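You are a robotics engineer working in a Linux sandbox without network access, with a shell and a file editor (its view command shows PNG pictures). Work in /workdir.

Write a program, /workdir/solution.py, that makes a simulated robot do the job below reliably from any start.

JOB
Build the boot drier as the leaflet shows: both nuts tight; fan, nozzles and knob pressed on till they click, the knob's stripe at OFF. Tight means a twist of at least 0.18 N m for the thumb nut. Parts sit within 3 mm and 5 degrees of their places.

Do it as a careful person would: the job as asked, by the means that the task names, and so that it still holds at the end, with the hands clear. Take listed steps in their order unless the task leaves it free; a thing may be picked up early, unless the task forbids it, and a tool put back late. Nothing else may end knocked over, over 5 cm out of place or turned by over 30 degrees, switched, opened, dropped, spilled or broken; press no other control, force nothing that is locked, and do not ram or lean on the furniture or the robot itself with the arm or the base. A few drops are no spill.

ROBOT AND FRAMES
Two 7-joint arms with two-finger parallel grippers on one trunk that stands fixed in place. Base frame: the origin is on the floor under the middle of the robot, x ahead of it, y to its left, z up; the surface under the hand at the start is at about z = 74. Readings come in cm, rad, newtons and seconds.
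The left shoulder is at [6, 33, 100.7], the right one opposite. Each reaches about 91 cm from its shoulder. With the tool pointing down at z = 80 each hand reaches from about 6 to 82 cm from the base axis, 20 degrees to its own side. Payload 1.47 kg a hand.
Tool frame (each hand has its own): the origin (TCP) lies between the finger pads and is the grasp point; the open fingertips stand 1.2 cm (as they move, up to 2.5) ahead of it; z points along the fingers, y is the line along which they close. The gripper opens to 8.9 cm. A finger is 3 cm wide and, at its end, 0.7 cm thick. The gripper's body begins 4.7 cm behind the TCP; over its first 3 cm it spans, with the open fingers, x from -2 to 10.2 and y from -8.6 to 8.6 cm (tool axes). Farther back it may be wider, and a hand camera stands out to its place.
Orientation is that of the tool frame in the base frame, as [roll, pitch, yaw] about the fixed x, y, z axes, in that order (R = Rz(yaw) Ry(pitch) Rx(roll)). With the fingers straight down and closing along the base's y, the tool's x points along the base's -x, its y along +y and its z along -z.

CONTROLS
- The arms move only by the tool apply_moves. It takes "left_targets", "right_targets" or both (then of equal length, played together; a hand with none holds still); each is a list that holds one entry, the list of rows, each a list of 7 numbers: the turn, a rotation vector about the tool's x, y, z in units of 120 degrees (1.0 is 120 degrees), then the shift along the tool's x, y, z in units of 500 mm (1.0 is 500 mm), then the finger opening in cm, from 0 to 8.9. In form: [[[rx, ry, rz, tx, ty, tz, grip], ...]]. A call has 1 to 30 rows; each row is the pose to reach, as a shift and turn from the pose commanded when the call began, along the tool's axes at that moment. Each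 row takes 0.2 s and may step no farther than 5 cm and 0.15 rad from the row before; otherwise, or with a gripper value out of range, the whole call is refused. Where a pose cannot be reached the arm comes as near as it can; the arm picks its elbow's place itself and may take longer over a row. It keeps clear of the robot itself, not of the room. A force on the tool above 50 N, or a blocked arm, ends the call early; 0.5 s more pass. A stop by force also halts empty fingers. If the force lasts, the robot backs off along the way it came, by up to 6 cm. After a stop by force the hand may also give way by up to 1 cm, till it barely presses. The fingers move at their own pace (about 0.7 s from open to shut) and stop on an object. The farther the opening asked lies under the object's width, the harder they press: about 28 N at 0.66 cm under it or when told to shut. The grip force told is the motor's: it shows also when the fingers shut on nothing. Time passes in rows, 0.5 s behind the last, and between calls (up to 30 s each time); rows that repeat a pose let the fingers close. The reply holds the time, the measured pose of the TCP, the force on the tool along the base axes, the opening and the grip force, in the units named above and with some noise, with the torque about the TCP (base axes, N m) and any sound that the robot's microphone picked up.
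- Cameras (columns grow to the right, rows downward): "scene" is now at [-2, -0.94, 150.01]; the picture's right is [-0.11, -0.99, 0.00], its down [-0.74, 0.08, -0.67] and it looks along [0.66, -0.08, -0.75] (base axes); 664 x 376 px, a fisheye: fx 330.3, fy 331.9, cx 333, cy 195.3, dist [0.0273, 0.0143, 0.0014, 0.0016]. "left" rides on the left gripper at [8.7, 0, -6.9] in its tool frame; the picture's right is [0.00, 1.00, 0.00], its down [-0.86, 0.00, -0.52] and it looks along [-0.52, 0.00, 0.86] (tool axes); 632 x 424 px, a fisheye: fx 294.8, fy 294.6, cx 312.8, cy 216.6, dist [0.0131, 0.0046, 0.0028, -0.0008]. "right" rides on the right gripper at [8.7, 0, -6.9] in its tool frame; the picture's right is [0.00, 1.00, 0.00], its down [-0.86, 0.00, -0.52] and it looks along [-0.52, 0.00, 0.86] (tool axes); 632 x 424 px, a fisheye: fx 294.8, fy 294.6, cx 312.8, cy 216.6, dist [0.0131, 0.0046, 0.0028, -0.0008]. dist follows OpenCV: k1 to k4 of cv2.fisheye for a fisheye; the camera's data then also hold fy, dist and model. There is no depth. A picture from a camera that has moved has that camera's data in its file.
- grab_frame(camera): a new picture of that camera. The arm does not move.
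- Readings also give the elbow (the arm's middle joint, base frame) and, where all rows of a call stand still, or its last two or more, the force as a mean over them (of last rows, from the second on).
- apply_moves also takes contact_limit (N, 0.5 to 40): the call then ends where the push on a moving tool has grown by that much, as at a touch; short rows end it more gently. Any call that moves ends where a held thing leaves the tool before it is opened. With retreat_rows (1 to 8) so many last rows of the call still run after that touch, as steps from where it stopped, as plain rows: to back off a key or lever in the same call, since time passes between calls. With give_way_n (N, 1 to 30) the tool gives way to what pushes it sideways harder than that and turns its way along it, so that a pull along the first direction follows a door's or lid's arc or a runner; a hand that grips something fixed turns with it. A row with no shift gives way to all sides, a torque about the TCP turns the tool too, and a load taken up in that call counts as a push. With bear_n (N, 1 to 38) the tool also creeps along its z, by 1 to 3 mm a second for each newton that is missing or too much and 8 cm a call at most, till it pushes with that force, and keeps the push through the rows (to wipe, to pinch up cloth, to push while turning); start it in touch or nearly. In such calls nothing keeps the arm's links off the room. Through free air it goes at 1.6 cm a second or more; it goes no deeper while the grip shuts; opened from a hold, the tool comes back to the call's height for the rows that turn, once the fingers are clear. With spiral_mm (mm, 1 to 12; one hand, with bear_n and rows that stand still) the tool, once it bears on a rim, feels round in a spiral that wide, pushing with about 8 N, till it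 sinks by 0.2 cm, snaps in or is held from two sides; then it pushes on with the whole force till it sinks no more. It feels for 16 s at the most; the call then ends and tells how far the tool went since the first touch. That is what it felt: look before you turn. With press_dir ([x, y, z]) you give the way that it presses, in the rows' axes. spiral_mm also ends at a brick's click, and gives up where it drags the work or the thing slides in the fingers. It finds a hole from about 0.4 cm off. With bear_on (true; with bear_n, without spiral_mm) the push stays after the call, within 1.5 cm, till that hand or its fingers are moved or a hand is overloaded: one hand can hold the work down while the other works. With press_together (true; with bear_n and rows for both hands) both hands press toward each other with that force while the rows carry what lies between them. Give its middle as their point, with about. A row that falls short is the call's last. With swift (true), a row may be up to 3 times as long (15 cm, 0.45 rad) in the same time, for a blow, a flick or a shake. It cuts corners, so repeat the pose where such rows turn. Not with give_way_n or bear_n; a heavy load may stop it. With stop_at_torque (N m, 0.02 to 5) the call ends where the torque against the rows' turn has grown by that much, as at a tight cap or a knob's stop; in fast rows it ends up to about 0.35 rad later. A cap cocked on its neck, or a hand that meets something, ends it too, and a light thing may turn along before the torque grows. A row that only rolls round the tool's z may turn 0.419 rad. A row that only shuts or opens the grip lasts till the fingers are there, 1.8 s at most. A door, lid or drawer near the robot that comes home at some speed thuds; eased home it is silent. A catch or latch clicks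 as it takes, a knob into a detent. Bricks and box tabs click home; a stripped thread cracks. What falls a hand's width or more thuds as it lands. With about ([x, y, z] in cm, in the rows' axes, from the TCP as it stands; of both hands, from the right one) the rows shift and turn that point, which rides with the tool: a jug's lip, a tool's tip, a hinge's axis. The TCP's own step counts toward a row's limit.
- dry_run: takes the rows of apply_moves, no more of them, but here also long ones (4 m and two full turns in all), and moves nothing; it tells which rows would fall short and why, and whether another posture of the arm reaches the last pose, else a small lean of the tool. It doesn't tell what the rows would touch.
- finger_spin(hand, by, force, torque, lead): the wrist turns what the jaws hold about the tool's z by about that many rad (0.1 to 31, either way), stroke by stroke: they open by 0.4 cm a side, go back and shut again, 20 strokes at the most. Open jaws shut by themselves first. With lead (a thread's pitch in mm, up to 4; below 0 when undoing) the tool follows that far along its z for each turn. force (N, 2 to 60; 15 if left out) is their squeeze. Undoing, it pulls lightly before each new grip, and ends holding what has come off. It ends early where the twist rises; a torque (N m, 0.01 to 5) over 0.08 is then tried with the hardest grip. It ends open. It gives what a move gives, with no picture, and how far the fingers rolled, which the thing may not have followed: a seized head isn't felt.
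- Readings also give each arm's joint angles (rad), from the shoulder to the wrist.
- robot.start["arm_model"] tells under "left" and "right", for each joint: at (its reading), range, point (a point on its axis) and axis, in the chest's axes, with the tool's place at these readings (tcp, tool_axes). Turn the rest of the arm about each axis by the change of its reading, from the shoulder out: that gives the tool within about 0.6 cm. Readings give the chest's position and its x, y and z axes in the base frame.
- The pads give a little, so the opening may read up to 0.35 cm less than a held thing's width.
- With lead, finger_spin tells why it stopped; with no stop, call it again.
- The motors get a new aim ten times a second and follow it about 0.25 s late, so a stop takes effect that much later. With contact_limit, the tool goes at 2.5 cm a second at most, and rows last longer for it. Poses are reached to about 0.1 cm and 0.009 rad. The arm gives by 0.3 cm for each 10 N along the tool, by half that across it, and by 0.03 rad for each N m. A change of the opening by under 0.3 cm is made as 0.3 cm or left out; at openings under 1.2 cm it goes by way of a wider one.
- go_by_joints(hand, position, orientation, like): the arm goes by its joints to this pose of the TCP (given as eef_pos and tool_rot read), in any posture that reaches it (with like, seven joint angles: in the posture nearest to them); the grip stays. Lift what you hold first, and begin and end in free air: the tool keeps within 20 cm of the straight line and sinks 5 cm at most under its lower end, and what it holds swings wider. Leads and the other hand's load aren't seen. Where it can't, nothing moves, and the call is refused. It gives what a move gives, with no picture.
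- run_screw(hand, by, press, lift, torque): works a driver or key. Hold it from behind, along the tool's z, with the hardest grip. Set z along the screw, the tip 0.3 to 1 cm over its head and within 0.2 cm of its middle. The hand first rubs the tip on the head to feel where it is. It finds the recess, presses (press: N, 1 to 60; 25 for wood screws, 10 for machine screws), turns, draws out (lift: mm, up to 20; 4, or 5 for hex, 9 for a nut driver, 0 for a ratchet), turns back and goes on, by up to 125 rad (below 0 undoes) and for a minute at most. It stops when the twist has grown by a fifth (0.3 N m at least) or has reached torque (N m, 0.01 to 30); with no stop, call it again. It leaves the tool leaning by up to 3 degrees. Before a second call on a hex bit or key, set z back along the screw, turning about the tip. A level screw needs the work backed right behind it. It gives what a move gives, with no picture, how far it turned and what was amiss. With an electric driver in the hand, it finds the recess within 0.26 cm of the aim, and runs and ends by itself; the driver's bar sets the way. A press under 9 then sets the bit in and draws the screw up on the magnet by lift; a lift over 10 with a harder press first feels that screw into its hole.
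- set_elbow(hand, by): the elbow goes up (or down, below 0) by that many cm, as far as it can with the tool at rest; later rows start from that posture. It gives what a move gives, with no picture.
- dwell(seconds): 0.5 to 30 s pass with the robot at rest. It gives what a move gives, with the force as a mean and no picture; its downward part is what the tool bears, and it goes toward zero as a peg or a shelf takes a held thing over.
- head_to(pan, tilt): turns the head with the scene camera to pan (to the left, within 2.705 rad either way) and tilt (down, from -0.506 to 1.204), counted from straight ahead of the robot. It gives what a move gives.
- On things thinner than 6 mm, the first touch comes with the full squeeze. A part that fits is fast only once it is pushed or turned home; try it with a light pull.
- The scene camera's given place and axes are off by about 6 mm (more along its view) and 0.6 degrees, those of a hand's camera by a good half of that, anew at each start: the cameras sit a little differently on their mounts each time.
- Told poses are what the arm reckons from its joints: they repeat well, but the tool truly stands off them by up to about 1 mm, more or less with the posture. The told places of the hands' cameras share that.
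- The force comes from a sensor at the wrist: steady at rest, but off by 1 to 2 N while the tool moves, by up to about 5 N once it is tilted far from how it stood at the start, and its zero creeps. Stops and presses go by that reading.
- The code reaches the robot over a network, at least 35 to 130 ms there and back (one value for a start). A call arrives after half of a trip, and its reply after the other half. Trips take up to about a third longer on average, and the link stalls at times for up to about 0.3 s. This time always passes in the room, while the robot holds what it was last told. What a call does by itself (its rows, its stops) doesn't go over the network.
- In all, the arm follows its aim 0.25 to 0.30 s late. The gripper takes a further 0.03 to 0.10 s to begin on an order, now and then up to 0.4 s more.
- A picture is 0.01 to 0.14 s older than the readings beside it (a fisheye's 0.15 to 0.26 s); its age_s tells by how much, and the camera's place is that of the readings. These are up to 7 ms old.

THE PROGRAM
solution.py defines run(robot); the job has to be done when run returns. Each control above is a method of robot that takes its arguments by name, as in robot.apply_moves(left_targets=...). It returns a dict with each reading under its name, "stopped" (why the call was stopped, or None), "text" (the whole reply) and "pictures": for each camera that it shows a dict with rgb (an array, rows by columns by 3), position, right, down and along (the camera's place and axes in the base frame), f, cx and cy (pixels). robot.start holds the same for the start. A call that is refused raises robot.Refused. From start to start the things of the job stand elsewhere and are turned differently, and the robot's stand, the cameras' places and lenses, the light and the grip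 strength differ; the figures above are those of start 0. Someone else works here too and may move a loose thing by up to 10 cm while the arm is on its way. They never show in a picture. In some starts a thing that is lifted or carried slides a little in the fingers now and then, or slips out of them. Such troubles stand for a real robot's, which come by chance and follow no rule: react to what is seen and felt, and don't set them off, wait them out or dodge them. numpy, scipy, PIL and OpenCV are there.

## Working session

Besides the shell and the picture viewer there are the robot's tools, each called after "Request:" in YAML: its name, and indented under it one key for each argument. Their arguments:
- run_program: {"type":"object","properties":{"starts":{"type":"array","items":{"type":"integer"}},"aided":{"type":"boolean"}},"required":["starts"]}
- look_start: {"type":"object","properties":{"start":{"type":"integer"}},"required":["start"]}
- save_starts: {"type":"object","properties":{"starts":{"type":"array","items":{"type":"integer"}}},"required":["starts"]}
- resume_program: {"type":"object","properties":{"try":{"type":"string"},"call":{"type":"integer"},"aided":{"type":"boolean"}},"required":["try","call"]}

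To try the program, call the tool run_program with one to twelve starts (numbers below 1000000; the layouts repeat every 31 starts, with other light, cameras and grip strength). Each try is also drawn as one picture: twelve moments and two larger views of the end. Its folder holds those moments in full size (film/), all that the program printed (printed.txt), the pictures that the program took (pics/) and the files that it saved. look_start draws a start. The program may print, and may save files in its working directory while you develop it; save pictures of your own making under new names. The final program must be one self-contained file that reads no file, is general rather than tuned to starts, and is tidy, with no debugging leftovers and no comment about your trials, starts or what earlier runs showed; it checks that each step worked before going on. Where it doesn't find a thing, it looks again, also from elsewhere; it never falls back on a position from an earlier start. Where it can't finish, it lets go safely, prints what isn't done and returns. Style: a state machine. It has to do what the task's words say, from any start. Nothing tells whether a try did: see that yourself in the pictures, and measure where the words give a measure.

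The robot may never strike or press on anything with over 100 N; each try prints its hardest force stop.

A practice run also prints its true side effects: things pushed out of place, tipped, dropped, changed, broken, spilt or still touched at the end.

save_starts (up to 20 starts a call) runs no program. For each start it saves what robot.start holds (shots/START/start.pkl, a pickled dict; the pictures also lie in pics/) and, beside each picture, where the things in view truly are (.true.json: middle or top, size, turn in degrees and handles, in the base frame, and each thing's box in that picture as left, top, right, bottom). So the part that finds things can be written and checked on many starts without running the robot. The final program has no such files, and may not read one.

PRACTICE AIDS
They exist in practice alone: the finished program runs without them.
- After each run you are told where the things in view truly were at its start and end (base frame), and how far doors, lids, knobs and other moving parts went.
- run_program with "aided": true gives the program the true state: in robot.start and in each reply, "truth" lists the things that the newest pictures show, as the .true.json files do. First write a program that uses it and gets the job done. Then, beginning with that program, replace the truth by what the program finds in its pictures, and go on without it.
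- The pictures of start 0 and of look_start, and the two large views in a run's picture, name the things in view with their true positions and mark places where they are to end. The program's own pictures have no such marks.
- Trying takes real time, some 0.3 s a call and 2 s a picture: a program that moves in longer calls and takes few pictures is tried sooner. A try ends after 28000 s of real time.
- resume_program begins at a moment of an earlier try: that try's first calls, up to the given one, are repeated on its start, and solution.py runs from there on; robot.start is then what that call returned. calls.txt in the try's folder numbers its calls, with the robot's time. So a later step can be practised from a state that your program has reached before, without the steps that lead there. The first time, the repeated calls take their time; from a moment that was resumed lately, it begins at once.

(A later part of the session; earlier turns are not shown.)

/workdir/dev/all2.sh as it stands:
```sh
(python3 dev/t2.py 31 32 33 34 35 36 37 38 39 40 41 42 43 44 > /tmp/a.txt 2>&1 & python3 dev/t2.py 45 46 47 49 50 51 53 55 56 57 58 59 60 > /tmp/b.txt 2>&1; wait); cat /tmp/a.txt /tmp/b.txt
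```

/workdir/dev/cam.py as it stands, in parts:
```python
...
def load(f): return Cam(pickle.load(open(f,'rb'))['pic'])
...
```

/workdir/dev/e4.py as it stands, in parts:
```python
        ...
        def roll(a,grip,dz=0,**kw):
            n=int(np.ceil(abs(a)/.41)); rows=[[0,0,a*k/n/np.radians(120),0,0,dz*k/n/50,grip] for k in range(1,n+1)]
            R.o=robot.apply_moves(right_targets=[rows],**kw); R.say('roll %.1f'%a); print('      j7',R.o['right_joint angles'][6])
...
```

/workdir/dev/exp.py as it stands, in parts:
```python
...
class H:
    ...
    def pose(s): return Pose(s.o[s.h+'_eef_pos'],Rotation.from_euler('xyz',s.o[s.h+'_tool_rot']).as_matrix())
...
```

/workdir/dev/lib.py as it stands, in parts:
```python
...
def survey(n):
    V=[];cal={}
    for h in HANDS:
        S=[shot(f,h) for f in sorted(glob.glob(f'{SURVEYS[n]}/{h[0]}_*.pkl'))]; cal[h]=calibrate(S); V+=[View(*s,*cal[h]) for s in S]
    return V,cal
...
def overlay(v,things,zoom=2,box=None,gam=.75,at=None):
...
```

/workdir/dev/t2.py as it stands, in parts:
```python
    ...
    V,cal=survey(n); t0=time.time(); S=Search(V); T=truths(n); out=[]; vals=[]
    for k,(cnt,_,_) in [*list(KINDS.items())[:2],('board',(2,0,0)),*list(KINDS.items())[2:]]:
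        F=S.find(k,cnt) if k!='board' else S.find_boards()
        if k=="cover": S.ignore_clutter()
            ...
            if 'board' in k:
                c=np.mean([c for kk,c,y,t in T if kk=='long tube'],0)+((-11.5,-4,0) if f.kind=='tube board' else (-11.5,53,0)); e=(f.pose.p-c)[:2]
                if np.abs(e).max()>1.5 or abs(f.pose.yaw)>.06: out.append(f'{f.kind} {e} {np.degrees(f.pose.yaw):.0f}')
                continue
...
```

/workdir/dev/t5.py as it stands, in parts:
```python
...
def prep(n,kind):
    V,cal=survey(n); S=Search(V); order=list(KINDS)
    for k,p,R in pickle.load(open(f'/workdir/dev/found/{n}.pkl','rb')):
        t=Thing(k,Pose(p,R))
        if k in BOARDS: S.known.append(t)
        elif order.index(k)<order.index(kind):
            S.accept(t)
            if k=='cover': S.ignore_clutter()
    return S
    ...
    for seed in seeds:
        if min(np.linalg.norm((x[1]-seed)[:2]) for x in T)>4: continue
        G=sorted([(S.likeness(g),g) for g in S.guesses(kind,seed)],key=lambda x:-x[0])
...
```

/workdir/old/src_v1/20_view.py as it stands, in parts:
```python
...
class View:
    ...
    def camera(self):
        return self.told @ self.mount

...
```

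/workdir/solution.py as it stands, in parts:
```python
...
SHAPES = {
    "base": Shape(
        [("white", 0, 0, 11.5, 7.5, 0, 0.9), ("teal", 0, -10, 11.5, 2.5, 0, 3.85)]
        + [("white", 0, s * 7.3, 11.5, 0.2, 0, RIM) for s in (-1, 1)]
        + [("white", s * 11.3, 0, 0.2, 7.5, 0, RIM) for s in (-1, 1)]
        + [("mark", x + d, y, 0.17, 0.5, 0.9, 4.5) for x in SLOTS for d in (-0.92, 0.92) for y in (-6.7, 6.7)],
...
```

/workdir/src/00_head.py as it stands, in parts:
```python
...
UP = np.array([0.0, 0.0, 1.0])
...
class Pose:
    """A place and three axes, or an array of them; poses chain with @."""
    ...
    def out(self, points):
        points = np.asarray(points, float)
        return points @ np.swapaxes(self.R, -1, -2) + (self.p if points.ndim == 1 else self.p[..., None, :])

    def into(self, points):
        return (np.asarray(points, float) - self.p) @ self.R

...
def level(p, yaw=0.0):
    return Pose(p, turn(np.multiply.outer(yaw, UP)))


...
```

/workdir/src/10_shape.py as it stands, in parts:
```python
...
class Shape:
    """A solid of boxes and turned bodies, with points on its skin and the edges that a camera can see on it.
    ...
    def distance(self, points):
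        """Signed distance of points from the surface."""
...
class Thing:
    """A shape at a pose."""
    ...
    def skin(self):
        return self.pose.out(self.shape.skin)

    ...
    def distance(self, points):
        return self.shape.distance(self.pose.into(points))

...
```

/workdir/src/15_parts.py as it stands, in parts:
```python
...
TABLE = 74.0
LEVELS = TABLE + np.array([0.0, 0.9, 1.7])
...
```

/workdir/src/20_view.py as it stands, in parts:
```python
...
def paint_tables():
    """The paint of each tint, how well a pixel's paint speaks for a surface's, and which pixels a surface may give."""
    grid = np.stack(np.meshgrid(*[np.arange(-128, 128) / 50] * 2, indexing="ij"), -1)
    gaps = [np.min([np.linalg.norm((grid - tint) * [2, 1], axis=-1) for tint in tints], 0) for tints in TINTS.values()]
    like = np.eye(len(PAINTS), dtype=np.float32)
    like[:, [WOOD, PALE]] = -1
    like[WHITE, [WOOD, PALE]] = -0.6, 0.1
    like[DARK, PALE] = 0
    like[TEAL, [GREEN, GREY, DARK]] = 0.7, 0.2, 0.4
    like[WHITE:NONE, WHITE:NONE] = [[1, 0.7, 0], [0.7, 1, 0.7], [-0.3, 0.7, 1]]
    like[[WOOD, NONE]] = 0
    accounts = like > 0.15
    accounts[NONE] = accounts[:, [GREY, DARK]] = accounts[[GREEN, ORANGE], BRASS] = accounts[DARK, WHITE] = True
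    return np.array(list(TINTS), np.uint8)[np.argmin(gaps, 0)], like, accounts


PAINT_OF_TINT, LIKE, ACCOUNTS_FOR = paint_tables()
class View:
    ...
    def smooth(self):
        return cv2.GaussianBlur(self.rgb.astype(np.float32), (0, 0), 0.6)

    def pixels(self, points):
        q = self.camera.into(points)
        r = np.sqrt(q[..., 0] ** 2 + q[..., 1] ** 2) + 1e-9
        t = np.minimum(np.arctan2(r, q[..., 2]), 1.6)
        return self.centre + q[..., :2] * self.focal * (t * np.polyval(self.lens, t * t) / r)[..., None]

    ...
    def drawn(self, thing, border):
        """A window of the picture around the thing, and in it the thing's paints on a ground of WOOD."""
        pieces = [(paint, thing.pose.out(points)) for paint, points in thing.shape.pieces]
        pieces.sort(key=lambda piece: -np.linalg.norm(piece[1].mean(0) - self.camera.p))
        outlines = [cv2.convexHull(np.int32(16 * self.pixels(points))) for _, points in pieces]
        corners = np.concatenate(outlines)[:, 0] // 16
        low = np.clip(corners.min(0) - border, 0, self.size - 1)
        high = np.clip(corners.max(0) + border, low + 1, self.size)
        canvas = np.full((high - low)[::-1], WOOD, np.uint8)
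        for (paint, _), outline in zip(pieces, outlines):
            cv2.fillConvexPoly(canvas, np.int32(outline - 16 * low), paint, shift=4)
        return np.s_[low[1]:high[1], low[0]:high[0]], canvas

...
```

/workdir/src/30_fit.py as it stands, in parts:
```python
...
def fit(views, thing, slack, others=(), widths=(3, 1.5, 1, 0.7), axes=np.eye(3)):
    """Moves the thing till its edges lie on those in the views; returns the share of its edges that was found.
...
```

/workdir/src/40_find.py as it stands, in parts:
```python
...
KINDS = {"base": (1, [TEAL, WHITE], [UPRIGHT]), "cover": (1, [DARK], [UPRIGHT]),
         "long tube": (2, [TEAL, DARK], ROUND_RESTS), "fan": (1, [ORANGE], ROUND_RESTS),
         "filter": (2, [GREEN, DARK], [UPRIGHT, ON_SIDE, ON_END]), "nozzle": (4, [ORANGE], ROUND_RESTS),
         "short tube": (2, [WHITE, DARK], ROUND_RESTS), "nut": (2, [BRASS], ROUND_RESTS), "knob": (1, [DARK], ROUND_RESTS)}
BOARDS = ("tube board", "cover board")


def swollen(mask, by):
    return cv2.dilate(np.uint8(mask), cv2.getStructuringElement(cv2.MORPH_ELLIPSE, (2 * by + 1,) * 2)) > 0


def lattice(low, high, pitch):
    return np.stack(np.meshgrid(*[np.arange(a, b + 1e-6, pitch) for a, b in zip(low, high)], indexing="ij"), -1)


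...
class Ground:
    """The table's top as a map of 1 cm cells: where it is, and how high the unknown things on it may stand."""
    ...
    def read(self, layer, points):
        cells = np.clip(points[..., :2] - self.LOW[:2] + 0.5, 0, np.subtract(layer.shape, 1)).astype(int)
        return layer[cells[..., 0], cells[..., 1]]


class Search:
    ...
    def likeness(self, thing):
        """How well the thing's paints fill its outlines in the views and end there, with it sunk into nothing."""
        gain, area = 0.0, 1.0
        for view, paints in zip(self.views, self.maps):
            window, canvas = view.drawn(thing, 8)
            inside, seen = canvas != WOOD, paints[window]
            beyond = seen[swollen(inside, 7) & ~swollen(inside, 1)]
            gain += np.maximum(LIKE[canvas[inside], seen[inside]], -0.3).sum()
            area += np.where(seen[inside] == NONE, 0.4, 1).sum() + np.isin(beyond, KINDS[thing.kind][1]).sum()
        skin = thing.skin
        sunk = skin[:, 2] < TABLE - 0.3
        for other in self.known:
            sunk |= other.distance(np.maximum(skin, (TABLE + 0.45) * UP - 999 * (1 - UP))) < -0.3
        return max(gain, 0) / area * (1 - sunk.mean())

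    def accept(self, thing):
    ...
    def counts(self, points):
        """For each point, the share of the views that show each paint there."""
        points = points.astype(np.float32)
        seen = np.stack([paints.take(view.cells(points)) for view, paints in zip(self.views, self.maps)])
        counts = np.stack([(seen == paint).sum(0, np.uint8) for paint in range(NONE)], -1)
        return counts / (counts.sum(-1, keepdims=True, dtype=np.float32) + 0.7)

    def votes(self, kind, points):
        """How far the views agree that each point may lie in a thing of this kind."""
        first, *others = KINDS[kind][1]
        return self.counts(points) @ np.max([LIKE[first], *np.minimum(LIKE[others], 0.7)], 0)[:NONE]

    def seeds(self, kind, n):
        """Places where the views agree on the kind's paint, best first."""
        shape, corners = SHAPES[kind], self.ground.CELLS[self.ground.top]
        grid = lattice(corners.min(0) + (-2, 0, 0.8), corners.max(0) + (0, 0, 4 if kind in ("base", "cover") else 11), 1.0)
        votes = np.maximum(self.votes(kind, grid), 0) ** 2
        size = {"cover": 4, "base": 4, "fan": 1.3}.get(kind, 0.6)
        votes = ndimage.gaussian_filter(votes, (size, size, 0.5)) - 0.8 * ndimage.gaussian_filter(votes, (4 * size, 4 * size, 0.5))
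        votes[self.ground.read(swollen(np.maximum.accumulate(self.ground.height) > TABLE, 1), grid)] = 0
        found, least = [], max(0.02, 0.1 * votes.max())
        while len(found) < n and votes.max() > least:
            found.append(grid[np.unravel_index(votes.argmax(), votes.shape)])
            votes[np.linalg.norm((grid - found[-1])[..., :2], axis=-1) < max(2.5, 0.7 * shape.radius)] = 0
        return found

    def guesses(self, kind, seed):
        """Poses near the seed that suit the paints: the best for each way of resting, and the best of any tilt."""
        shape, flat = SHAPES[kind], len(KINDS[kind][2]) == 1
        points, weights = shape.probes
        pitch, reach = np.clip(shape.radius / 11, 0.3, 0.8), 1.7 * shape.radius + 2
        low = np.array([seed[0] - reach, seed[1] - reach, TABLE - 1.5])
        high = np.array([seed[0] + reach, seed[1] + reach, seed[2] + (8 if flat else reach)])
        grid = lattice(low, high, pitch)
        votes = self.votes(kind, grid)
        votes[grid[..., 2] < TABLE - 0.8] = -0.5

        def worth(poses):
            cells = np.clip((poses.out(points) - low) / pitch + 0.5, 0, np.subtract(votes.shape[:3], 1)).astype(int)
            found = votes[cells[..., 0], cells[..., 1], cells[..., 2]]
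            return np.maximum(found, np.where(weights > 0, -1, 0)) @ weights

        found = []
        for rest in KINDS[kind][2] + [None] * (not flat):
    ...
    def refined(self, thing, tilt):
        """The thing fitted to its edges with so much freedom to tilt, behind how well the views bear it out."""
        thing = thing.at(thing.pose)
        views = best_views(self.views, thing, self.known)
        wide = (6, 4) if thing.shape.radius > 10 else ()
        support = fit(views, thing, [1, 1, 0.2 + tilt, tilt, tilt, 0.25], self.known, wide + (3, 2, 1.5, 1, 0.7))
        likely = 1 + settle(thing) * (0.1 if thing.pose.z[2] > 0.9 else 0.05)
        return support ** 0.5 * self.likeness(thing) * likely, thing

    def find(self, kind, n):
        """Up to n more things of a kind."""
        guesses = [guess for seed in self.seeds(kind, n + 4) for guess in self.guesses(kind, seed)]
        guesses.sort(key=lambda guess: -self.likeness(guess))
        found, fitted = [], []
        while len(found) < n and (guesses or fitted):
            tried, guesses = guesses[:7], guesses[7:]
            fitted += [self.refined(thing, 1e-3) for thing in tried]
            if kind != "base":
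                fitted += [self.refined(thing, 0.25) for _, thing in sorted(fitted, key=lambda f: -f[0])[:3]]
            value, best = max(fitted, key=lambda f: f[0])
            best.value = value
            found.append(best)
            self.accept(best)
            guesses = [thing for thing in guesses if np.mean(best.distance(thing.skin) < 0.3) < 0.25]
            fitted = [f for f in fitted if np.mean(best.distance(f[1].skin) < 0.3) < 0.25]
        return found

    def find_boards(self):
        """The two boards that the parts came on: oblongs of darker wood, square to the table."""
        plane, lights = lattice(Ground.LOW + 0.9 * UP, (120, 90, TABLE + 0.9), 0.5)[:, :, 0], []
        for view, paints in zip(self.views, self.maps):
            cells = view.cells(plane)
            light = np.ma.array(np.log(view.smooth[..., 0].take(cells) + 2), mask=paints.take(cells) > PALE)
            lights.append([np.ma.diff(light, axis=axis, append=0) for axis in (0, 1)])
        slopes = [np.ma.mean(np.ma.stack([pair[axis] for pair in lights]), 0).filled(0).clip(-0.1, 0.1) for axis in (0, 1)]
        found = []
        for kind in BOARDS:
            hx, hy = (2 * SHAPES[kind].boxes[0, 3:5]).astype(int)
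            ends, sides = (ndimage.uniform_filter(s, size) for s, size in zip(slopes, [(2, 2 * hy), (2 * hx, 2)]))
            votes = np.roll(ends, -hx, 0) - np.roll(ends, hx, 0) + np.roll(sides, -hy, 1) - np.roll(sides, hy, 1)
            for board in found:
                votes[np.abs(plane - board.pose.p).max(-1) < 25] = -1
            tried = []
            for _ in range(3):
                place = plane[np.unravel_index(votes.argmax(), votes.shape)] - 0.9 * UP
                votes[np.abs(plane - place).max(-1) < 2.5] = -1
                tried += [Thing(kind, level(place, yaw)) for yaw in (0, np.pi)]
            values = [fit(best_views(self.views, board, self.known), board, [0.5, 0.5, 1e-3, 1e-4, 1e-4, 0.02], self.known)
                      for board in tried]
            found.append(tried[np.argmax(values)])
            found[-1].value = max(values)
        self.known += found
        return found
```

View /workdir/pics/a.png

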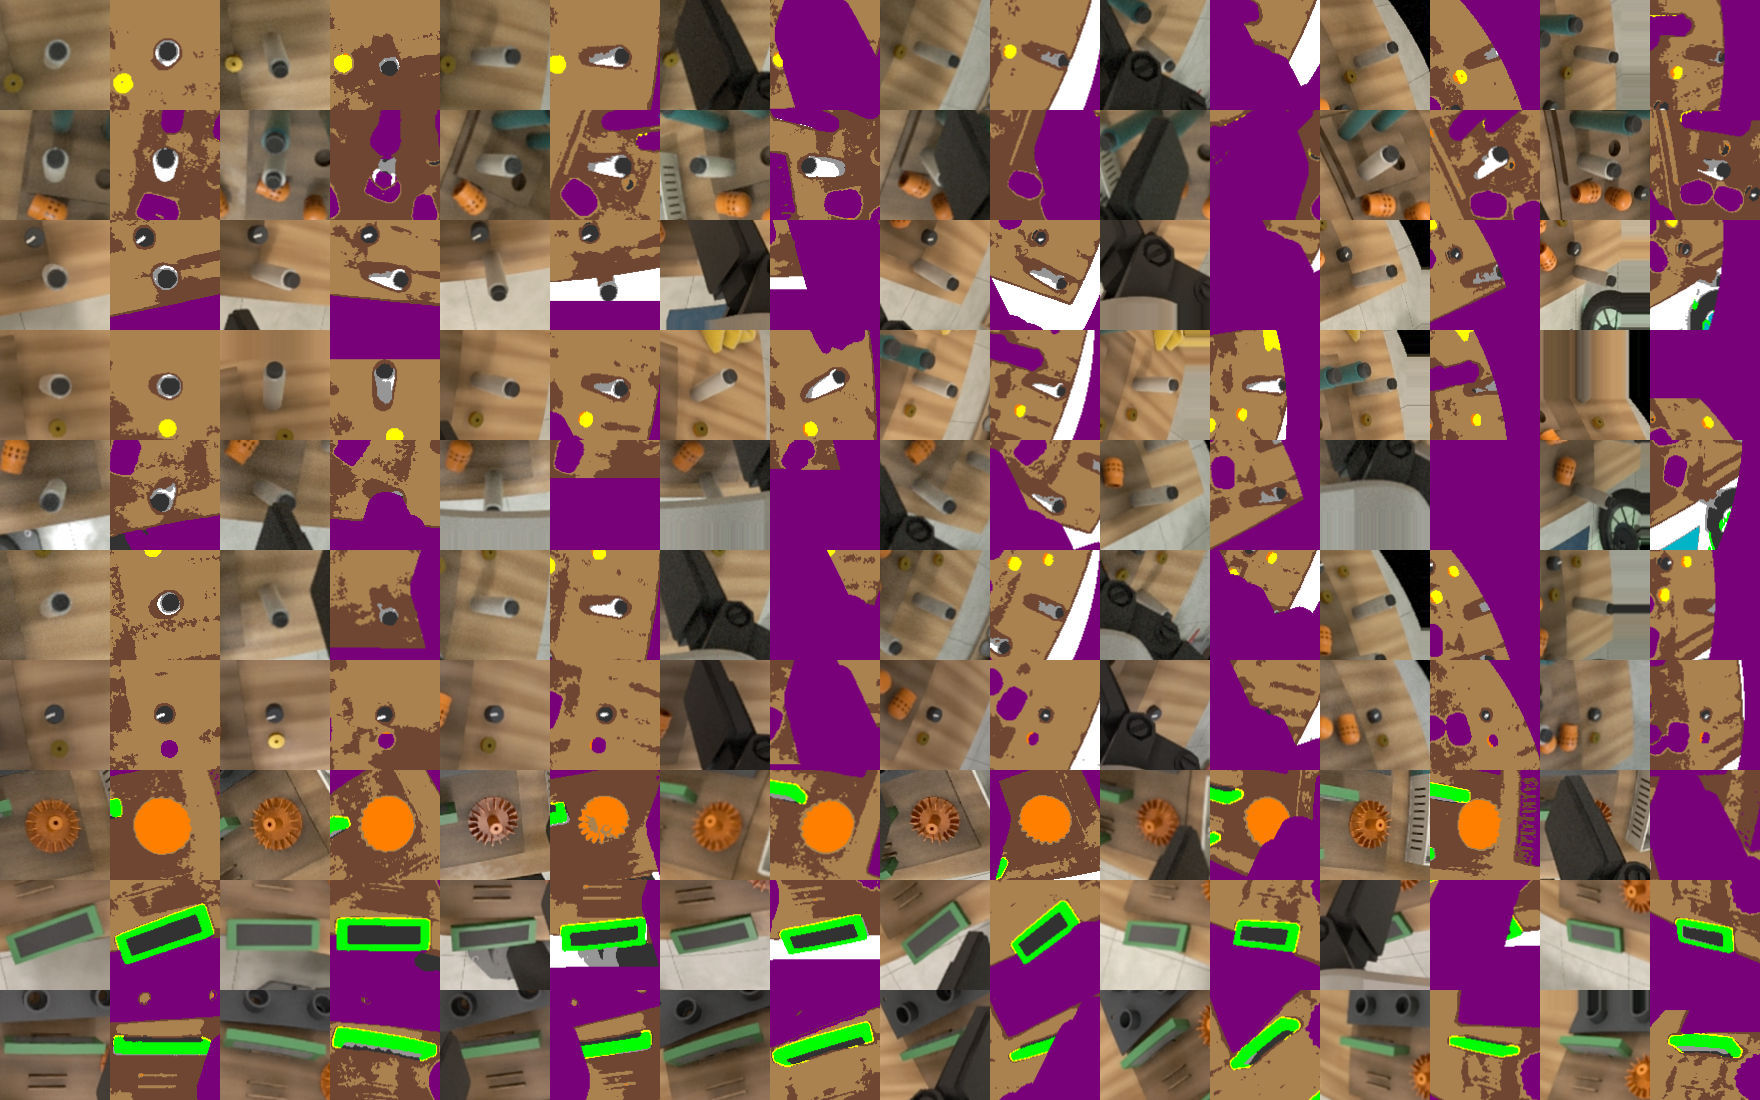

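```bash
cd /workdir && python3 - <<'EOF'
s=open('/workdir/src/20_view.py').read()
s=s.replace("-0.6, 0.1\n","-0.6, 0.25\n").replace("accounts = like > 0.15","accounts = like > 0.3")
s=s.replace("""        pieces = [(paint, thing.pose.out(points)) for paint, points in thing.shape.pieces]
        pieces.sort(key=lambda piece: -np.linalg.norm(piece[1].mean(0) - self.camera.p))
        outlines = [cv2.convexHull(np.int32(16 * self.pixels(points))) for _, points in pieces]
        corners = np.concatenate(outlines)[:, 0] // 16
""","""        eye, outlines = thing.pose.into(self.camera.p), []
        for paint, points in sorted(thing.shape.pieces, key=lambda piece: -np.linalg.norm(piece[1].mean(0) - eye)):
            uv = self.pixels(thing.pose.out(points))
            uv = uv[np.abs(uv - self.size / 2).max(1) < 0.55 * self.size[0]]
            if len(uv):
                outlines.append((paint, cv2.convexHull(np.int32(16 * uv))))
        corners = np.concatenate([outline[:, 0] // 16 for _, outline in outlines] or [[(0, 0)]])
""").replace("for (paint, _), outline in zip(pieces, outlines):","for paint, outline in outlines:")
s=s.replace("uv[np.abs(uv - self.size / 2).max(1) < 0.55 * self.size[0]]","uv[(np.abs(uv - self.size / 2) < self.size / 2 + 40).all(1)]")
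open('/workdir/src/20_view.py','w').write(s)
s=open('/workdir/src/40_find.py').read()
a=s.index('    def votes'); b=s.index('    def guesses')
s=s[:a]+'''    def seeds(self, kind, n):
        """Places where the views agree on a spot of one of the kind's paints, n at most for each."""
        corners, size = self.ground.CELLS[self.ground.top], {"cover": 4, "base": 2, "fan": 1.3}.get(kind, 0.6)
        grid = lattice(corners.min(0) + (-2, 0, 0.8), corners.max(0) + (0, 0, 4 if size > 1.5 else 16), 1.0)
        counts, found = self.counts(grid), []
        taken = self.ground.read(swollen(np.maximum.accumulate(self.ground.height) > TABLE, 1), grid)
        for thing in self.known:
            near = np.abs(grid - thing.middle).max(-1) < thing.shape.radius
            taken[near] |= thing.distance(grid[near]) < 0.3 * (thing.kind not in BOARDS)
        for paint in KINDS[kind][1][:1 + (kind == "short tube")]:
            votes = np.maximum(counts @ LIKE[paint, :NONE], 0) ** 2
            votes = ndimage.gaussian_filter(votes, (size, size, 0.5)) - 0.8 * ndimage.gaussian_filter(votes, (4 * size, 4 * size, 0.5))
            votes[taken] = 0
            least = max(0.02, 0.15 * votes.max())
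            for _ in range(n):
                if votes.max() > least:
                    found.append(grid[np.unravel_index(votes.argmax(), votes.shape)])
                    votes[np.linalg.norm((grid - found[-1])[..., :2], axis=-1) < max(2.5, 0.5 * SHAPES[kind].radius)] = 0
        return found

'''+s[b:]
s=s.replace("votes = self.votes(kind, grid)\n","votes = self.counts(grid) @ np.max([LIKE[KINDS[kind][1][0]], *np.minimum(LIKE[KINDS[kind][1]], 0.7)], 0)[:NONE]\n")
s=s.replace("dtype=np.float32) + 0.7)","dtype=np.float32) + 1)")
s=s.replace("""        skin = thing.skin
        sunk = skin[:, 2] < TABLE - 0.3
        for other in self.known:
            sunk |= other.distance(np.maximum(skin, (TABLE + 0.45) * UP - 999 * (1 - UP))) < -0.3
        return max(gain, 0) / area * (1 - sunk.mean())
""","""        skin = thing.skin
        raised = skin + np.maximum(TABLE + 0.45 - skin[:, 2:], 0) * UP
        gaps = np.min([skin[:, 2] - TABLE] + [other.distance(raised) for other in self.known], 0)
        return max(gain, 0) / area * np.mean(gaps > -0.3) * (1 if gaps.min() < 1 else 0.5)
""")
s=s.replace('"""How well the thing\'s paints fill its outlines in the views and end there, with it sunk into nothing."""','"""How well the thing\'s paints fill its outlines in the views and end there; less if it is sunk in or afloat."""')
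s=s.replace("[1, 1, 0.2 + tilt, tilt, tilt, 0.25]","[1, 1, 2 * tilt, tilt, tilt, 0.25]")
s=s.replace("self.seeds(kind, n + 4)","self.seeds(kind, n + 3)")
s=s.replace("""            tried = []
            for _ in range(3):
                place = plane[np.unravel_index(votes.argmax(), votes.shape)] - 0.9 * UP
                votes[np.abs(plane - place).max(-1) < 2.5] = -1
                tried += [Thing(kind, level(place, yaw)) for yaw in (0, np.pi)]
""","""            tried = [Thing(kind, level(plane[np.unravel_index(votes.argmax(), votes.shape)] - 0.9 * UP, yaw)) for yaw in (0, np.pi)]
""").replace("[0.5, 0.5, 1e-3, 1e-4, 1e-4, 0.02]","[0.3, 0.3, 1e-3, 1e-4, 1e-4, 0.002]")
open('/workdir/src/40_find.py','w').write(s)
EOF
sed -i 's/np.abs(e).max()>1.5 or abs(f.pose.yaw)>.06/np.abs(e).max()>.8 or abs(f.pose.yaw)>.04/' dev/t2.py; sh dev/all2.sh
```

```text
31 0 42s bae 67|cor 73|bod 61 56|loe 49 47|fan 64|fir 61 47|noe 86 82 78 76|she 56 36|nut 41 35|knb 54
      cover at [65.  26.  77.1] err [ 0.06  0.08 -0.75] tilt 0/0 v0.73
      short tube at [ 60.  -15.2  78.6] err [-0.02 -0.53 -0.28] tilt 121/58 v0.56
32 1 39s bae 73|cor 78|bod 53 30|loe 51 49|fan 68|fir 62 61|noe 80 76 75 75|she 47 43|nut 65 58|knb 41
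      cover at [64.9 27.1 77.1] err [ 0.24  0.21 -0.75] tilt 0/0 v0.79
33 2 40s bae 66|cor 70|bod 59 34|loe 39 38|fan 70|fir 50 43|noe 73 73 72 69|she 37 23|nut 55 43|knb 48
      cover at [59.8 41.7 77.1] err [-0.01 -0.04 -0.75] tilt 0/0 v0.71
      cover board [0.05 0.97] -0
34 3 41s bae 72|cor 73|bod 57 53|loe 45 42|fan 66|fir 56 49|noe 75 74 69 64|she 49 43|nut 54 53|knb 30
      cover at [59.7 26.2 77.1] err [-0.01  0.03 -0.75] tilt 0/0 v0.74
      cover board [0.34 1.95] -1
35 4 42s bae 68|cor 72|bod 36 31|loe 49 49|fan 61|fir 54 44|noe 84 76 75 77|she 51 51|nut 58 55|knb 56
      cover at [60.  36.  77.1] err [ 0.    0.24 -0.75] tilt 0/0 v0.72
      tube board [-0.06 58.04] 0
      cover board [  0.09 -57.75] -0
36 5 42s bae 73|cor 76|bod 40 29|loe 55 52|fan 67|fir 62 57|noe 79 75 78 74|she 52 51|nut 62 54|knb 44
      cover at [65.  31.  77.1] err [ 0.11  0.07 -0.75] tilt 0/0 v0.77
      tube board [ 0.01 57.88] 0
      cover board [  0.2  -57.61] 0
37 6 38s bae 71|cor 73|bod 38 26|loe 52 49|fan 63|fir 61 58|noe 81 77 76 67|she 54 45|nut 64 48|knb 26
      cover at [69.4 30.3 77.1] err [ 0.32  0.25 -0.75] tilt 0/0 v0.73
      tube board [-0.47 57.33] 0
      cover board [  0.27 -56.03] 180
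38 7 40s bae 65|cor 69|bod 39 29|loe 46 45|fan 65|fir 46 41|noe 75 71 69 68|she 49 36|nut 55 51|knb 53
      cover at [60.  31.  77.1] err [ 0.02 -0.03 -0.75] tilt 0/0 v0.70
      tube board [ 0.03 57.87] -180
      cover board [  0.12 -58.  ] -0
      nozzle at [ 48.7 -10.9  76.4] err [0.08 0.01 0.9 ] tilt 0/180 v0.68
39 8 41s bae 72|cor 71|bod 38 24|loe 49 48|fan 61|fir 23 14|noe 76 72 72 58|she 51 41|nut 59 56|knb 43
      cover at [60.  31.  77.1] err [ 0.31  0.19 -0.75] tilt 0/0 v0.71
      tube board [ 0.25 58.14] 0
      cover board [  0.16 -55.71] 180
      filter at [32.3 40.3 74.7] err [-1.18 -3.35  0.4 ] tilt 91/90 v0.23
      filter at [32.3 40.3 74.7] err [ 1.25 -0.83  2.86] tilt 2/90 v0.15
40 9 42s bae 71|cor 69|bod 37 27|loe 48 45|fan 66|fir 47 36|noe 84 75 74 72|she 51 50|nut 60 53|knb 48
      cover at [60.  31.  77.1] err [ 0.12  0.19 -0.75] tilt 0/0 v0.69
      tube board [ 0.04 58.14] 180
      cover board [  0.18 -57.86] -0
      filter at [37.  29.8 77.1] err [0.37 0.05 0.83] tilt 0/0 v0.36
41 10 40s bae 65|cor 74|bod 60 31|loe 39 39|fan 63|fir 54 41|noe 80 73 64 62|she 39 30|nut 64 43|knb 44
      cover at [54.6 30.5 77.1] err [-0.03  0.09 -0.75] tilt 0/0 v0.74
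      cover board [-0.06  4.88] 0
42 11 37s bae 72|cor 73|bod 37 31|loe 49 47|fan 65|fir 55 46|noe 83 78 78 62|she 53 53|nut 61 59|knb 56
      cover at [60.  31.  77.1] err [ 0.07  0.08 -0.75] tilt 0/0 v0.74
      tube board [ 0.01 57.98] 0
      cover board [  0.18 -56.06] -0
43 12 40s bae 69|cor 74|bod 59 38|loe 46 44|fan 62|fir 39 37|noe 68 68 62 65|she 43 37|nut 57 39|knb 40
      cover at [56.7 31.9 77.1] err [ 0.14  0.12 -0.75] tilt 0/0 v0.75
      cover board [ 1.48 -0.29] 1
      fan at [38.8 27.2 76.6] err [ 0.33 -0.18  0.8 ] tilt 0/0 v0.63
      filter at [31.2 38.6 77.1] err [ 0.42 -0.15  0.83] tilt 0/0 v0.38
      nut at [ 35.7 -25.2  75.6] err [0.47 0.26 0.85] tilt 0/0 v0.39
44 13 40s bae 70|cor 73|bod 58 47|loe 45 44|fan 64|fir 56 46|noe 78 79 73 72|she 43 41|nut 58 51|knb 46
      cover at [60.2 23.1 77.1] err [ 0.05  0.16 -0.75] tilt 0/0 v0.74
45 14 42s bae 72|cor 75|bod 59 27|loe 47 45|fan 62|fir 53 49|noe 75 75 74 74|she 45 32|nut 70 64|knb 37
      cover at [59.6 30.6 77.1] err [-0.15  0.21 -0.75] tilt 0/0 v0.75
46 15 38s bae 74|cor 78|bod 63 53|loe 50 45|fan 65|fir 66 62|noe 80 78 80 74|she 55 49|nut 51 57|knb 33
      cover at [74.7 40.3 77.1] err [ 0.25  0.09 -0.75] tilt 0/0 v0.78
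47 16 40s bae 73|cor 79|bod 41 22|loe 54 54|fan 70|fir 62 56|noe 81 80 78 57|she 43 35|nut 62 58|knb 40
      cover at [65.  21.  77.1] err [-0.08  0.14 -0.75] tilt 0/0 v0.80
      tube board [-0.15 58.06] -0
      cover board [ -0.12 -57.23] 0
49 18 41s bae 72|cor 78|bod 58 57|loe 52 49|fan 72|fir 69 65|noe 87 84 71 60|she 76 49|nut 62 65|knb 31
      cover at [70.  21.  77.1] err [ 0.15  0.11 -0.75] tilt 0/0 v0.78
50 19 41s bae 72|cor 75|bod 33 21|loe 54 50|fan 62|fir 65 51|noe 81 84 78 79|she 59 55|nut 67 58|knb 44
      cover at [70.  36.  77.1] err [ 0.17  0.31 -0.75] tilt 0/0 v0.75
      tube board [ 0.03 58.05] 0
      cover board [ -1.36 -57.75] 0
51 20 41s bae 73|cor 73|bod 56 59|loe 50 47|fan 68|fir 64 54|noe 78 77 74 75|she 74 70|nut 53 28|knb 25
53 22 37s bae 78|cor 79|bod 44 28|loe 56 53|fan 73|fir 58 53|noe 88 84 83 82|she 53 41|nut 69 61|knb 49
      cover at [70.  26.  77.1] err [ 0.15  0.17 -0.75] tilt 0/0 v0.79
      tube board [ 0.01 58.11] 180
      cover board [  0.13 -55.93] -180
55 24 40s bae 75|cor 77|bod 37 32|loe 51 49|fan 69|fir 52 53|noe 85 84 71 71|she 55 53|nut 57 55|knb 44
      cover at [65.  41.  77.1] err [ 0.09  0.31 -0.75] tilt 0/0 v0.77
      tube board [ 0.6  57.57] 180
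      cover board [ -0.01 -55.79] -0
56 25 41s bae 67|cor 71|bod 43 25|loe 48 44|fan 67|fir 55 49|noe 81 79 76 53|she 30 24|nut 61 57|knb 52
      tube board [-0.09 56.17] -0
      cover board [ -0.03 -55.81] 180
57 26 41s bae 72|cor 73|bod 54 18|loe 49 47|fan 72|fir 60 59|noe 75 73 71 76|she 57 42|nut 60 60|knb 36
      cover at [76.5 22.1 77.1] err [ 0.29  0.22 -0.75] tilt 0/0 v0.74
      cover board [2.04 2.86] -0
58 27 40s bae 70|cor 78|bod 59 26|loe 50 49|fan 68|fir 68 07|noe 86 76 73 56|she 66 49|nut 63 61|knb 35
      cover at [68.8 35.2 77.1] err [ 0.08  0.28 -0.75] tilt 0/0 v0.78
      cover board [ -4.42 -29.02] 180
      filter at [43.4 33.6 74.7] err [-1.52 -2.59  6.35] tilt 90/90 v0.08
      short tube at [69.3 -7.7 75.4] err [-0.06  0.06  0.89] tilt 90/90 v0.67
59 28 37s bae 75|cor 75|bod 58 56|loe 51 47|fan 66|fir 65 63|noe 82 80 77 69|she 48 33|nut 59 46|knb 37
      cover at [65.  36.  77.1] err [ 0.52  0.32 -0.75] tilt 0/0 v0.75
60 29 38s bae 78|cor 80|bod 61 58|loe 54 53|fan 69|fir 65 57|noe 86 81 80 79|she 55 47|nut 55 32|knb 57
      cover at [70.  31.  77.1] err [ 0.24  0.17 -0.75] tilt 0/0 v0.80
```

```bash
cd /workdir && python3 - <<'EOF'
s=open('/workdir/src/15_parts.py').read()
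a=s.index('    "tube board"')
s=s[:a]+'''    "boards": Shape([(WOOD, 0, 0, 16, 12, 0, 0.9), (WOOD, 0, 57, 16, 13, 0, 0.9), (WOOD, 8.3, 4, 6.8, 7, 0.9, 2.7)]
                    + [(WOOD, 7.5, 57 + y, 6.5, 0.45, 0.9, 1.7) for y in (-7.3, 7.3)]
                    + [(WOOD, x + d, 61, 0.15, 3, 0.9, 1.9) for x in (-5, -11.5) for d in (-0.9, 0.9)],
                    rings=[(x, y, 1.45, 2.7, 1) for x in (4.5, 11.5) for y in (0.5, 7.5)], pitch=0.5),
}


'''
open('/workdir/src/15_parts.py','w').write(s)
s=open('/workdir/src/40_find.py').read()
s=s.replace('BOARDS = ("tube board", "cover board")\n','')
s=s.replace("thing.kind not in BOARDS",'thing.kind != "boards"')
a=s.index('    def find_boards')
s=s[:a]+'''    def find_boards(self):
        """The two boards that the parts come on: oblongs of darker wood, fixed square to the table."""
        plane, slopes = lattice(Ground.LOW + 0.9 * UP, (120, 90, TABLE + 0.9), 0.5)[:, :, 0], []
        for view, paints in zip(self.views, self.maps):
            cells = view.cells(plane)
            light = np.ma.array(np.log(view.smooth[..., 0].take(cells) + 2), mask=paints.take(cells) > PALE)
            slopes.append(np.ma.stack([np.ma.diff(light, axis=axis, append=0) for axis in (0, 1)]))
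        slopes, votes = np.ma.stack(slopes).mean(0).filled(0).clip(-0.1, 0.1), 0
        for (x, y, _, hx, hy, _), side in itertools.product(np.int32(2 * SHAPES["boards"].boxes[:2]), (-1, 1)):
            votes += side * np.roll(ndimage.uniform_filter(slopes[0], (2, 2 * hy)), (-x - side * hx, -y), (0, 1))
            votes += side * np.roll(ndimage.uniform_filter(slopes[1], (2 * hx, 2)), (-x, -y - side * hy), (0, 1))
        boards = Thing("boards", Pose(plane[np.unravel_index(votes.argmax(), votes.shape)] - 0.9 * UP))
        boards.value = fit(self.views, boards, [0.3, 0.3, 1e-3, 1e-4, 1e-4, 0.005], self.known)
        self.known.append(boards)
        return boards


'''
s=s.replace("(1 if gaps.min() < 1 else 0.5)","(1 if gaps.min() < 1 or skin[:, 2].min() < LEVELS[-1] + 0.3 else 0.5)")
open('/workdir/src/40_find.py','w').write(s)
s=open('dev/t2.py').read()
s=s.replace("S.find_boards()","[S.find_boards()]").replace("f.kind=='tube board'","1").replace("('board',(2,0,0))","('board',(1,0,0))").replace("max()>.8 or abs(f.pose.yaw)>.04","max()>.4 or abs(f.pose.yaw)>.01")
open('dev/t2.py','w').write(s)
EOF
sed -i 's/if k in BOARDS/if k=="boards"/' dev/t5.py; sh dev/all2.sh
```

```text
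31 0 38s bae 67|cor 76|bod 63|loe 53 51|fan 64|fir 61 49|noe 86 82 79 77|she 50 37|nut 40 34|knb 54
      short tube at [ 60.  -15.2  78.6] err [-0.01  0.   -0.08] tilt 118/58 v0.50
32 1 35s bae 73|cor 82|bod 46|loe 47 44|fan 69|fir 62 61|noe 80 76 75 75|she 47 43|nut 65 58|knb 40
33 2 37s bae 66|cor 74|bod 49|loe 43 41|fan 70|fir 50 43|noe 73 73 73 68|she 37 23|nut 55 43|knb 49
34 3 42s bae 72|cor 76|bod 47|loe 44 42|fan 66|fir 56 49|noe 75 74 68 64|she 49 43|nut 54 53|knb 30
35 4 43s bae 68|cor 76|bod 64|loe 49 49|fan 60|fir 54 44|noe 84 75 75 77|she 52 52|nut 58 55|knb 55
36 5 40s bae 73|cor 81|bod 64|loe 54 52|fan 66|fir 62 57|noe 79 75 76 73|she 51 51|nut 62 53|knb 44
37 6 36s bae 71|cor 78|bod 51|loe 48 45|fan 62|fir 61 59|noe 81 77 76 70|she 48 45|nut 64 49|knb 27
38 7 44s bae 65|cor 75|bod 60|loe 46 45|fan 63|fir 55 47|noe 75 71 69 67|she 47 36|nut 59 51|knb 53
39 8 41s bae 72|cor 77|bod 62|loe 44 44|fan 60|fir 41 13|noe 76 72 72 61|she 46 41|nut 60 55|knb 43
      filter at [32.3 40.3 74.7] err [ 0.13 -0.47  0.44] tilt 91/90 v0.41
      filter at [32.3 40.3 74.7] err [ 1.44 -2.    3.23] tilt 0/90 v0.13
40 9 42s bae 71|cor 75|bod 60|loe 47 45|fan 66|fir 55 38|noe 84 75 74 72|she 50 50|nut 60 53|knb 48
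41 10 37s bae 65|cor 76|bod 62|loe 42 41|fan 62|fir 54 40|noe 79 73 65 62|she 43 19|nut 64 43|knb 52
      short tube at [ 52.  -23.5  80. ] err [-25.7   30.15  -1.12] tilt 177/0 v0.19
42 11 43s bae 72|cor 78|bod 63|loe 49 47|fan 65|fir 56 46|noe 84 77 78 66|she 52 52|nut 61 60|knb 56
43 12 43s bae 69|cor 79|bod 56|loe 46 44|fan 62|fir 39 36|noe 68 68 62 65|she 44 37|nut 57 37|knb 34
      boards [ 0.11 -0.02] 1
      fan at [38.8 27.2 76.6] err [ 0.33 -0.17  0.8 ] tilt 0/0 v0.63
      filter at [31.2 38.6 77.1] err [ 0.33 -0.07  0.83] tilt 0/0 v0.36
44 13 41s bae 70|cor 76|bod 57|loe 49 47|fan 64|fir 56 46|noe 78 79 71 71|she 45 43|nut 58 51|knb 47
45 14 39s bae 72|cor 78|bod 48|loe 47 45|fan 62|fir 53 48|noe 75 75 74 74|she 45 32|nut 69 63|knb 37
46 15 34s bae 74|cor 80|bod 62|loe 53 49|fan 65|fir 66 62|noe 79 78 80 74|she 55 55|nut 57 55|knb 33
47 16 38s bae 73|cor 82|bod 63|loe 49 48|fan 69|fir 62 56|noe 81 80 78 57|she 43 35|nut 62 58|knb 40
49 18 42s bae 72|cor 82|bod 63|loe 48 46|fan 72|fir 68 65|noe 87 84 72 60|she 76 44|nut 64 62|knb 31
50 19 43s bae 73|cor 80|bod 62|loe 54 50|fan 61|fir 65 51|noe 81 84 79 78|she 59 55|nut 68 58|knb 44
51 20 40s bae 74|cor 77|bod 60|loe 50 48|fan 68|fir 64 54|noe 78 77 74 75|she 74 70|nut 53 28|knb 23
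53 22 36s bae 78|cor 81|bod 64|loe 56 53|fan 69|fir 67 62|noe 88 84 83 82|she 58 41|nut 69 62|knb 50
55 24 43s bae 75|cor 80|bod 52|loe 46 44|fan 72|fir 61 57|noe 85 84 76 71|she 52 48|nut 57 55|knb 44
      boards [-0.02  0.09] -1
56 25 42s bae 67|cor 71|bod 62|loe 43 39|fan 67|fir 56 49|noe 81 79 76 53|she 30 24|nut 60 57|knb 52
57 26 42s bae 72|cor 77|bod 39|loe 46 47|fan 71|fir 61 59|noe 75 73 71 76|she 51 41|nut 61 60|knb 31
58 27 38s bae 70|cor 81|bod 47|loe 46 45|fan 65|fir 69 19|noe 86 76 73 62|she 76 50|nut 63 61|knb 35
      filter at [43.4 33.6 74.7] err [1.51 0.24 3.23] tilt 180/90 v0.20
59 28 42s bae 75|cor 81|bod 62|loe 51 47|fan 66|fir 65 63|noe 82 80 77 68|she 48 33|nut 60 46|knb 37
60 29 41s bae 78|cor 83|bod 66|loe 49 49|fan 69|fir 65 57|noe 86 81 80 79|she 52 47|nut 55 27|knb 48
```

```bash
cd /workdir && sed -i 's/>4: continue/>8: continue/' dev/t5.py && python3 dev/t5.py 58:filter 39:filter "41:short tube" && cat > dev/t6.py <<'EOF'
exec(open('/workdir/dev/lib.py').read())
rows=[]
for n in map(int,sys.argv[1:]):
    V,cal=survey(n); T=[Thing(k,Pose(p,R)) for k,p,R in pickle.load(open(f'/workdir/dev/found/{n}.pkl','rb'))]
    rows.append(np.hstack([overlay(V[i],T,1.5)[:480] for i in (0,6)]))
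cv2.imwrite('pics/a.png',np.vstack(rows))
EOF
python3 dev/t6.py 57 32 39
```

```text
58 [('filter', array([43.4, 33.6, 74.7]), 7.0, 90), ('filter', array([57.6, 35.9, 77.1]), 5.0, 0)]
 seeds [44.  27.  74.8] [ 41.  -34.   89.8] [ 41.  -14.   88.8] [ 41.  -38.   88.8] [ 41.  -23.   86.8] [51.   7.  86.8]
    0.68 [42.98 34.   74.71] tilt 90 -> 0.69 [43.42 33.77 74.71] sup 0.81 like 0.73 6
    0.62 [42.87 34.23 74.56] tilt 84 -> 0.61 [43.32 33.78 74.56] sup 0.80 like 0.68 6
    0.58 [42.98 34.   75.61] tilt 90 -> 0.61 [43.56 33.64 75.61] sup 0.61 like 0.68 6
39 [('filter', array([32.3, 40.3, 74.7]), 23.0, 90), ('filter', array([47.5, 35. , 77.1]), 0.0, 0)]
 seeds [ 31.  -32.   89.8] [33.  22.  83.8] [ 31.  -48.   74.8] [ 35.  -39.   87.8] [ 31.  -44.   81.8] [99.   0.  80.8]
41 [('short tube', array([ 48.4, -49. ,  79.1]), -12.0, 0), ('short tube', array([ 52. , -23.5,  80. ]), -90.0, 0)]
 seeds [ 51.  -24.   81.8] [41.   5.  78.8] [ 40.  -10.   78.8] [32.   8.  89.8] [41.   8.  78.8] [ 29.  -24.   86.8] [ 52.  -24.   83.8] [ 48.  -49.   82.8] [ 40.  -38.   76.8] [25.  -2.  83.8] [25.   3.  86.8] [ 25.  -22.   84.8]
    0.47 [ 51.72 -23.57  80.  ] tilt 0 -> 0.43 [ 51.93 -23.54  80.  ] sup 0.66 like 0.49 6
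    0.46 [ 51.68 -23.69  80.  ] tilt 0 -> 0.43 [ 51.93 -23.54  80.  ] sup 0.66 like 0.49 6
    0.35 [ 51.72 -23.57  80.8 ] tilt 0 -> 0.29 [ 51.89 -23.43  80.8 ] sup 0.55 like 0.36 6
    0.47 [ 51.76 -23.67  80.  ] tilt 0 -> 0.43 [ 51.93 -23.54  80.  ] sup 0.66 like 0.49 6
    0.46 [ 51.75 -23.75  80.  ] tilt 0 -> 0.43 [ 51.93 -23.54  80.  ] sup 0.66 like 0.49 6
    0.42 [ 51.72 -24.1   79.67] tilt 7 -> 0.32 [ 51.86 -24.07  79.67] sup 0.57 like 0.43 6
    0.38 [ 48.33 -49.12  79.12] tilt 4 -> 0.27 [ 48.34 -49.29  79.12] sup 0.50 like 0.39 5
    0.37 [ 48.26 -49.15  79.1 ] tilt 0 -> 0.31 [ 48.36 -49.09  79.1 ] sup 0.56 like 0.37 5
    0.35 [ 48.2  -49.24  79.1 ] tilt 0 -> 0.31 [ 48.36 -49.08  79.1 ] sup 0.56 like 0.37 5
```

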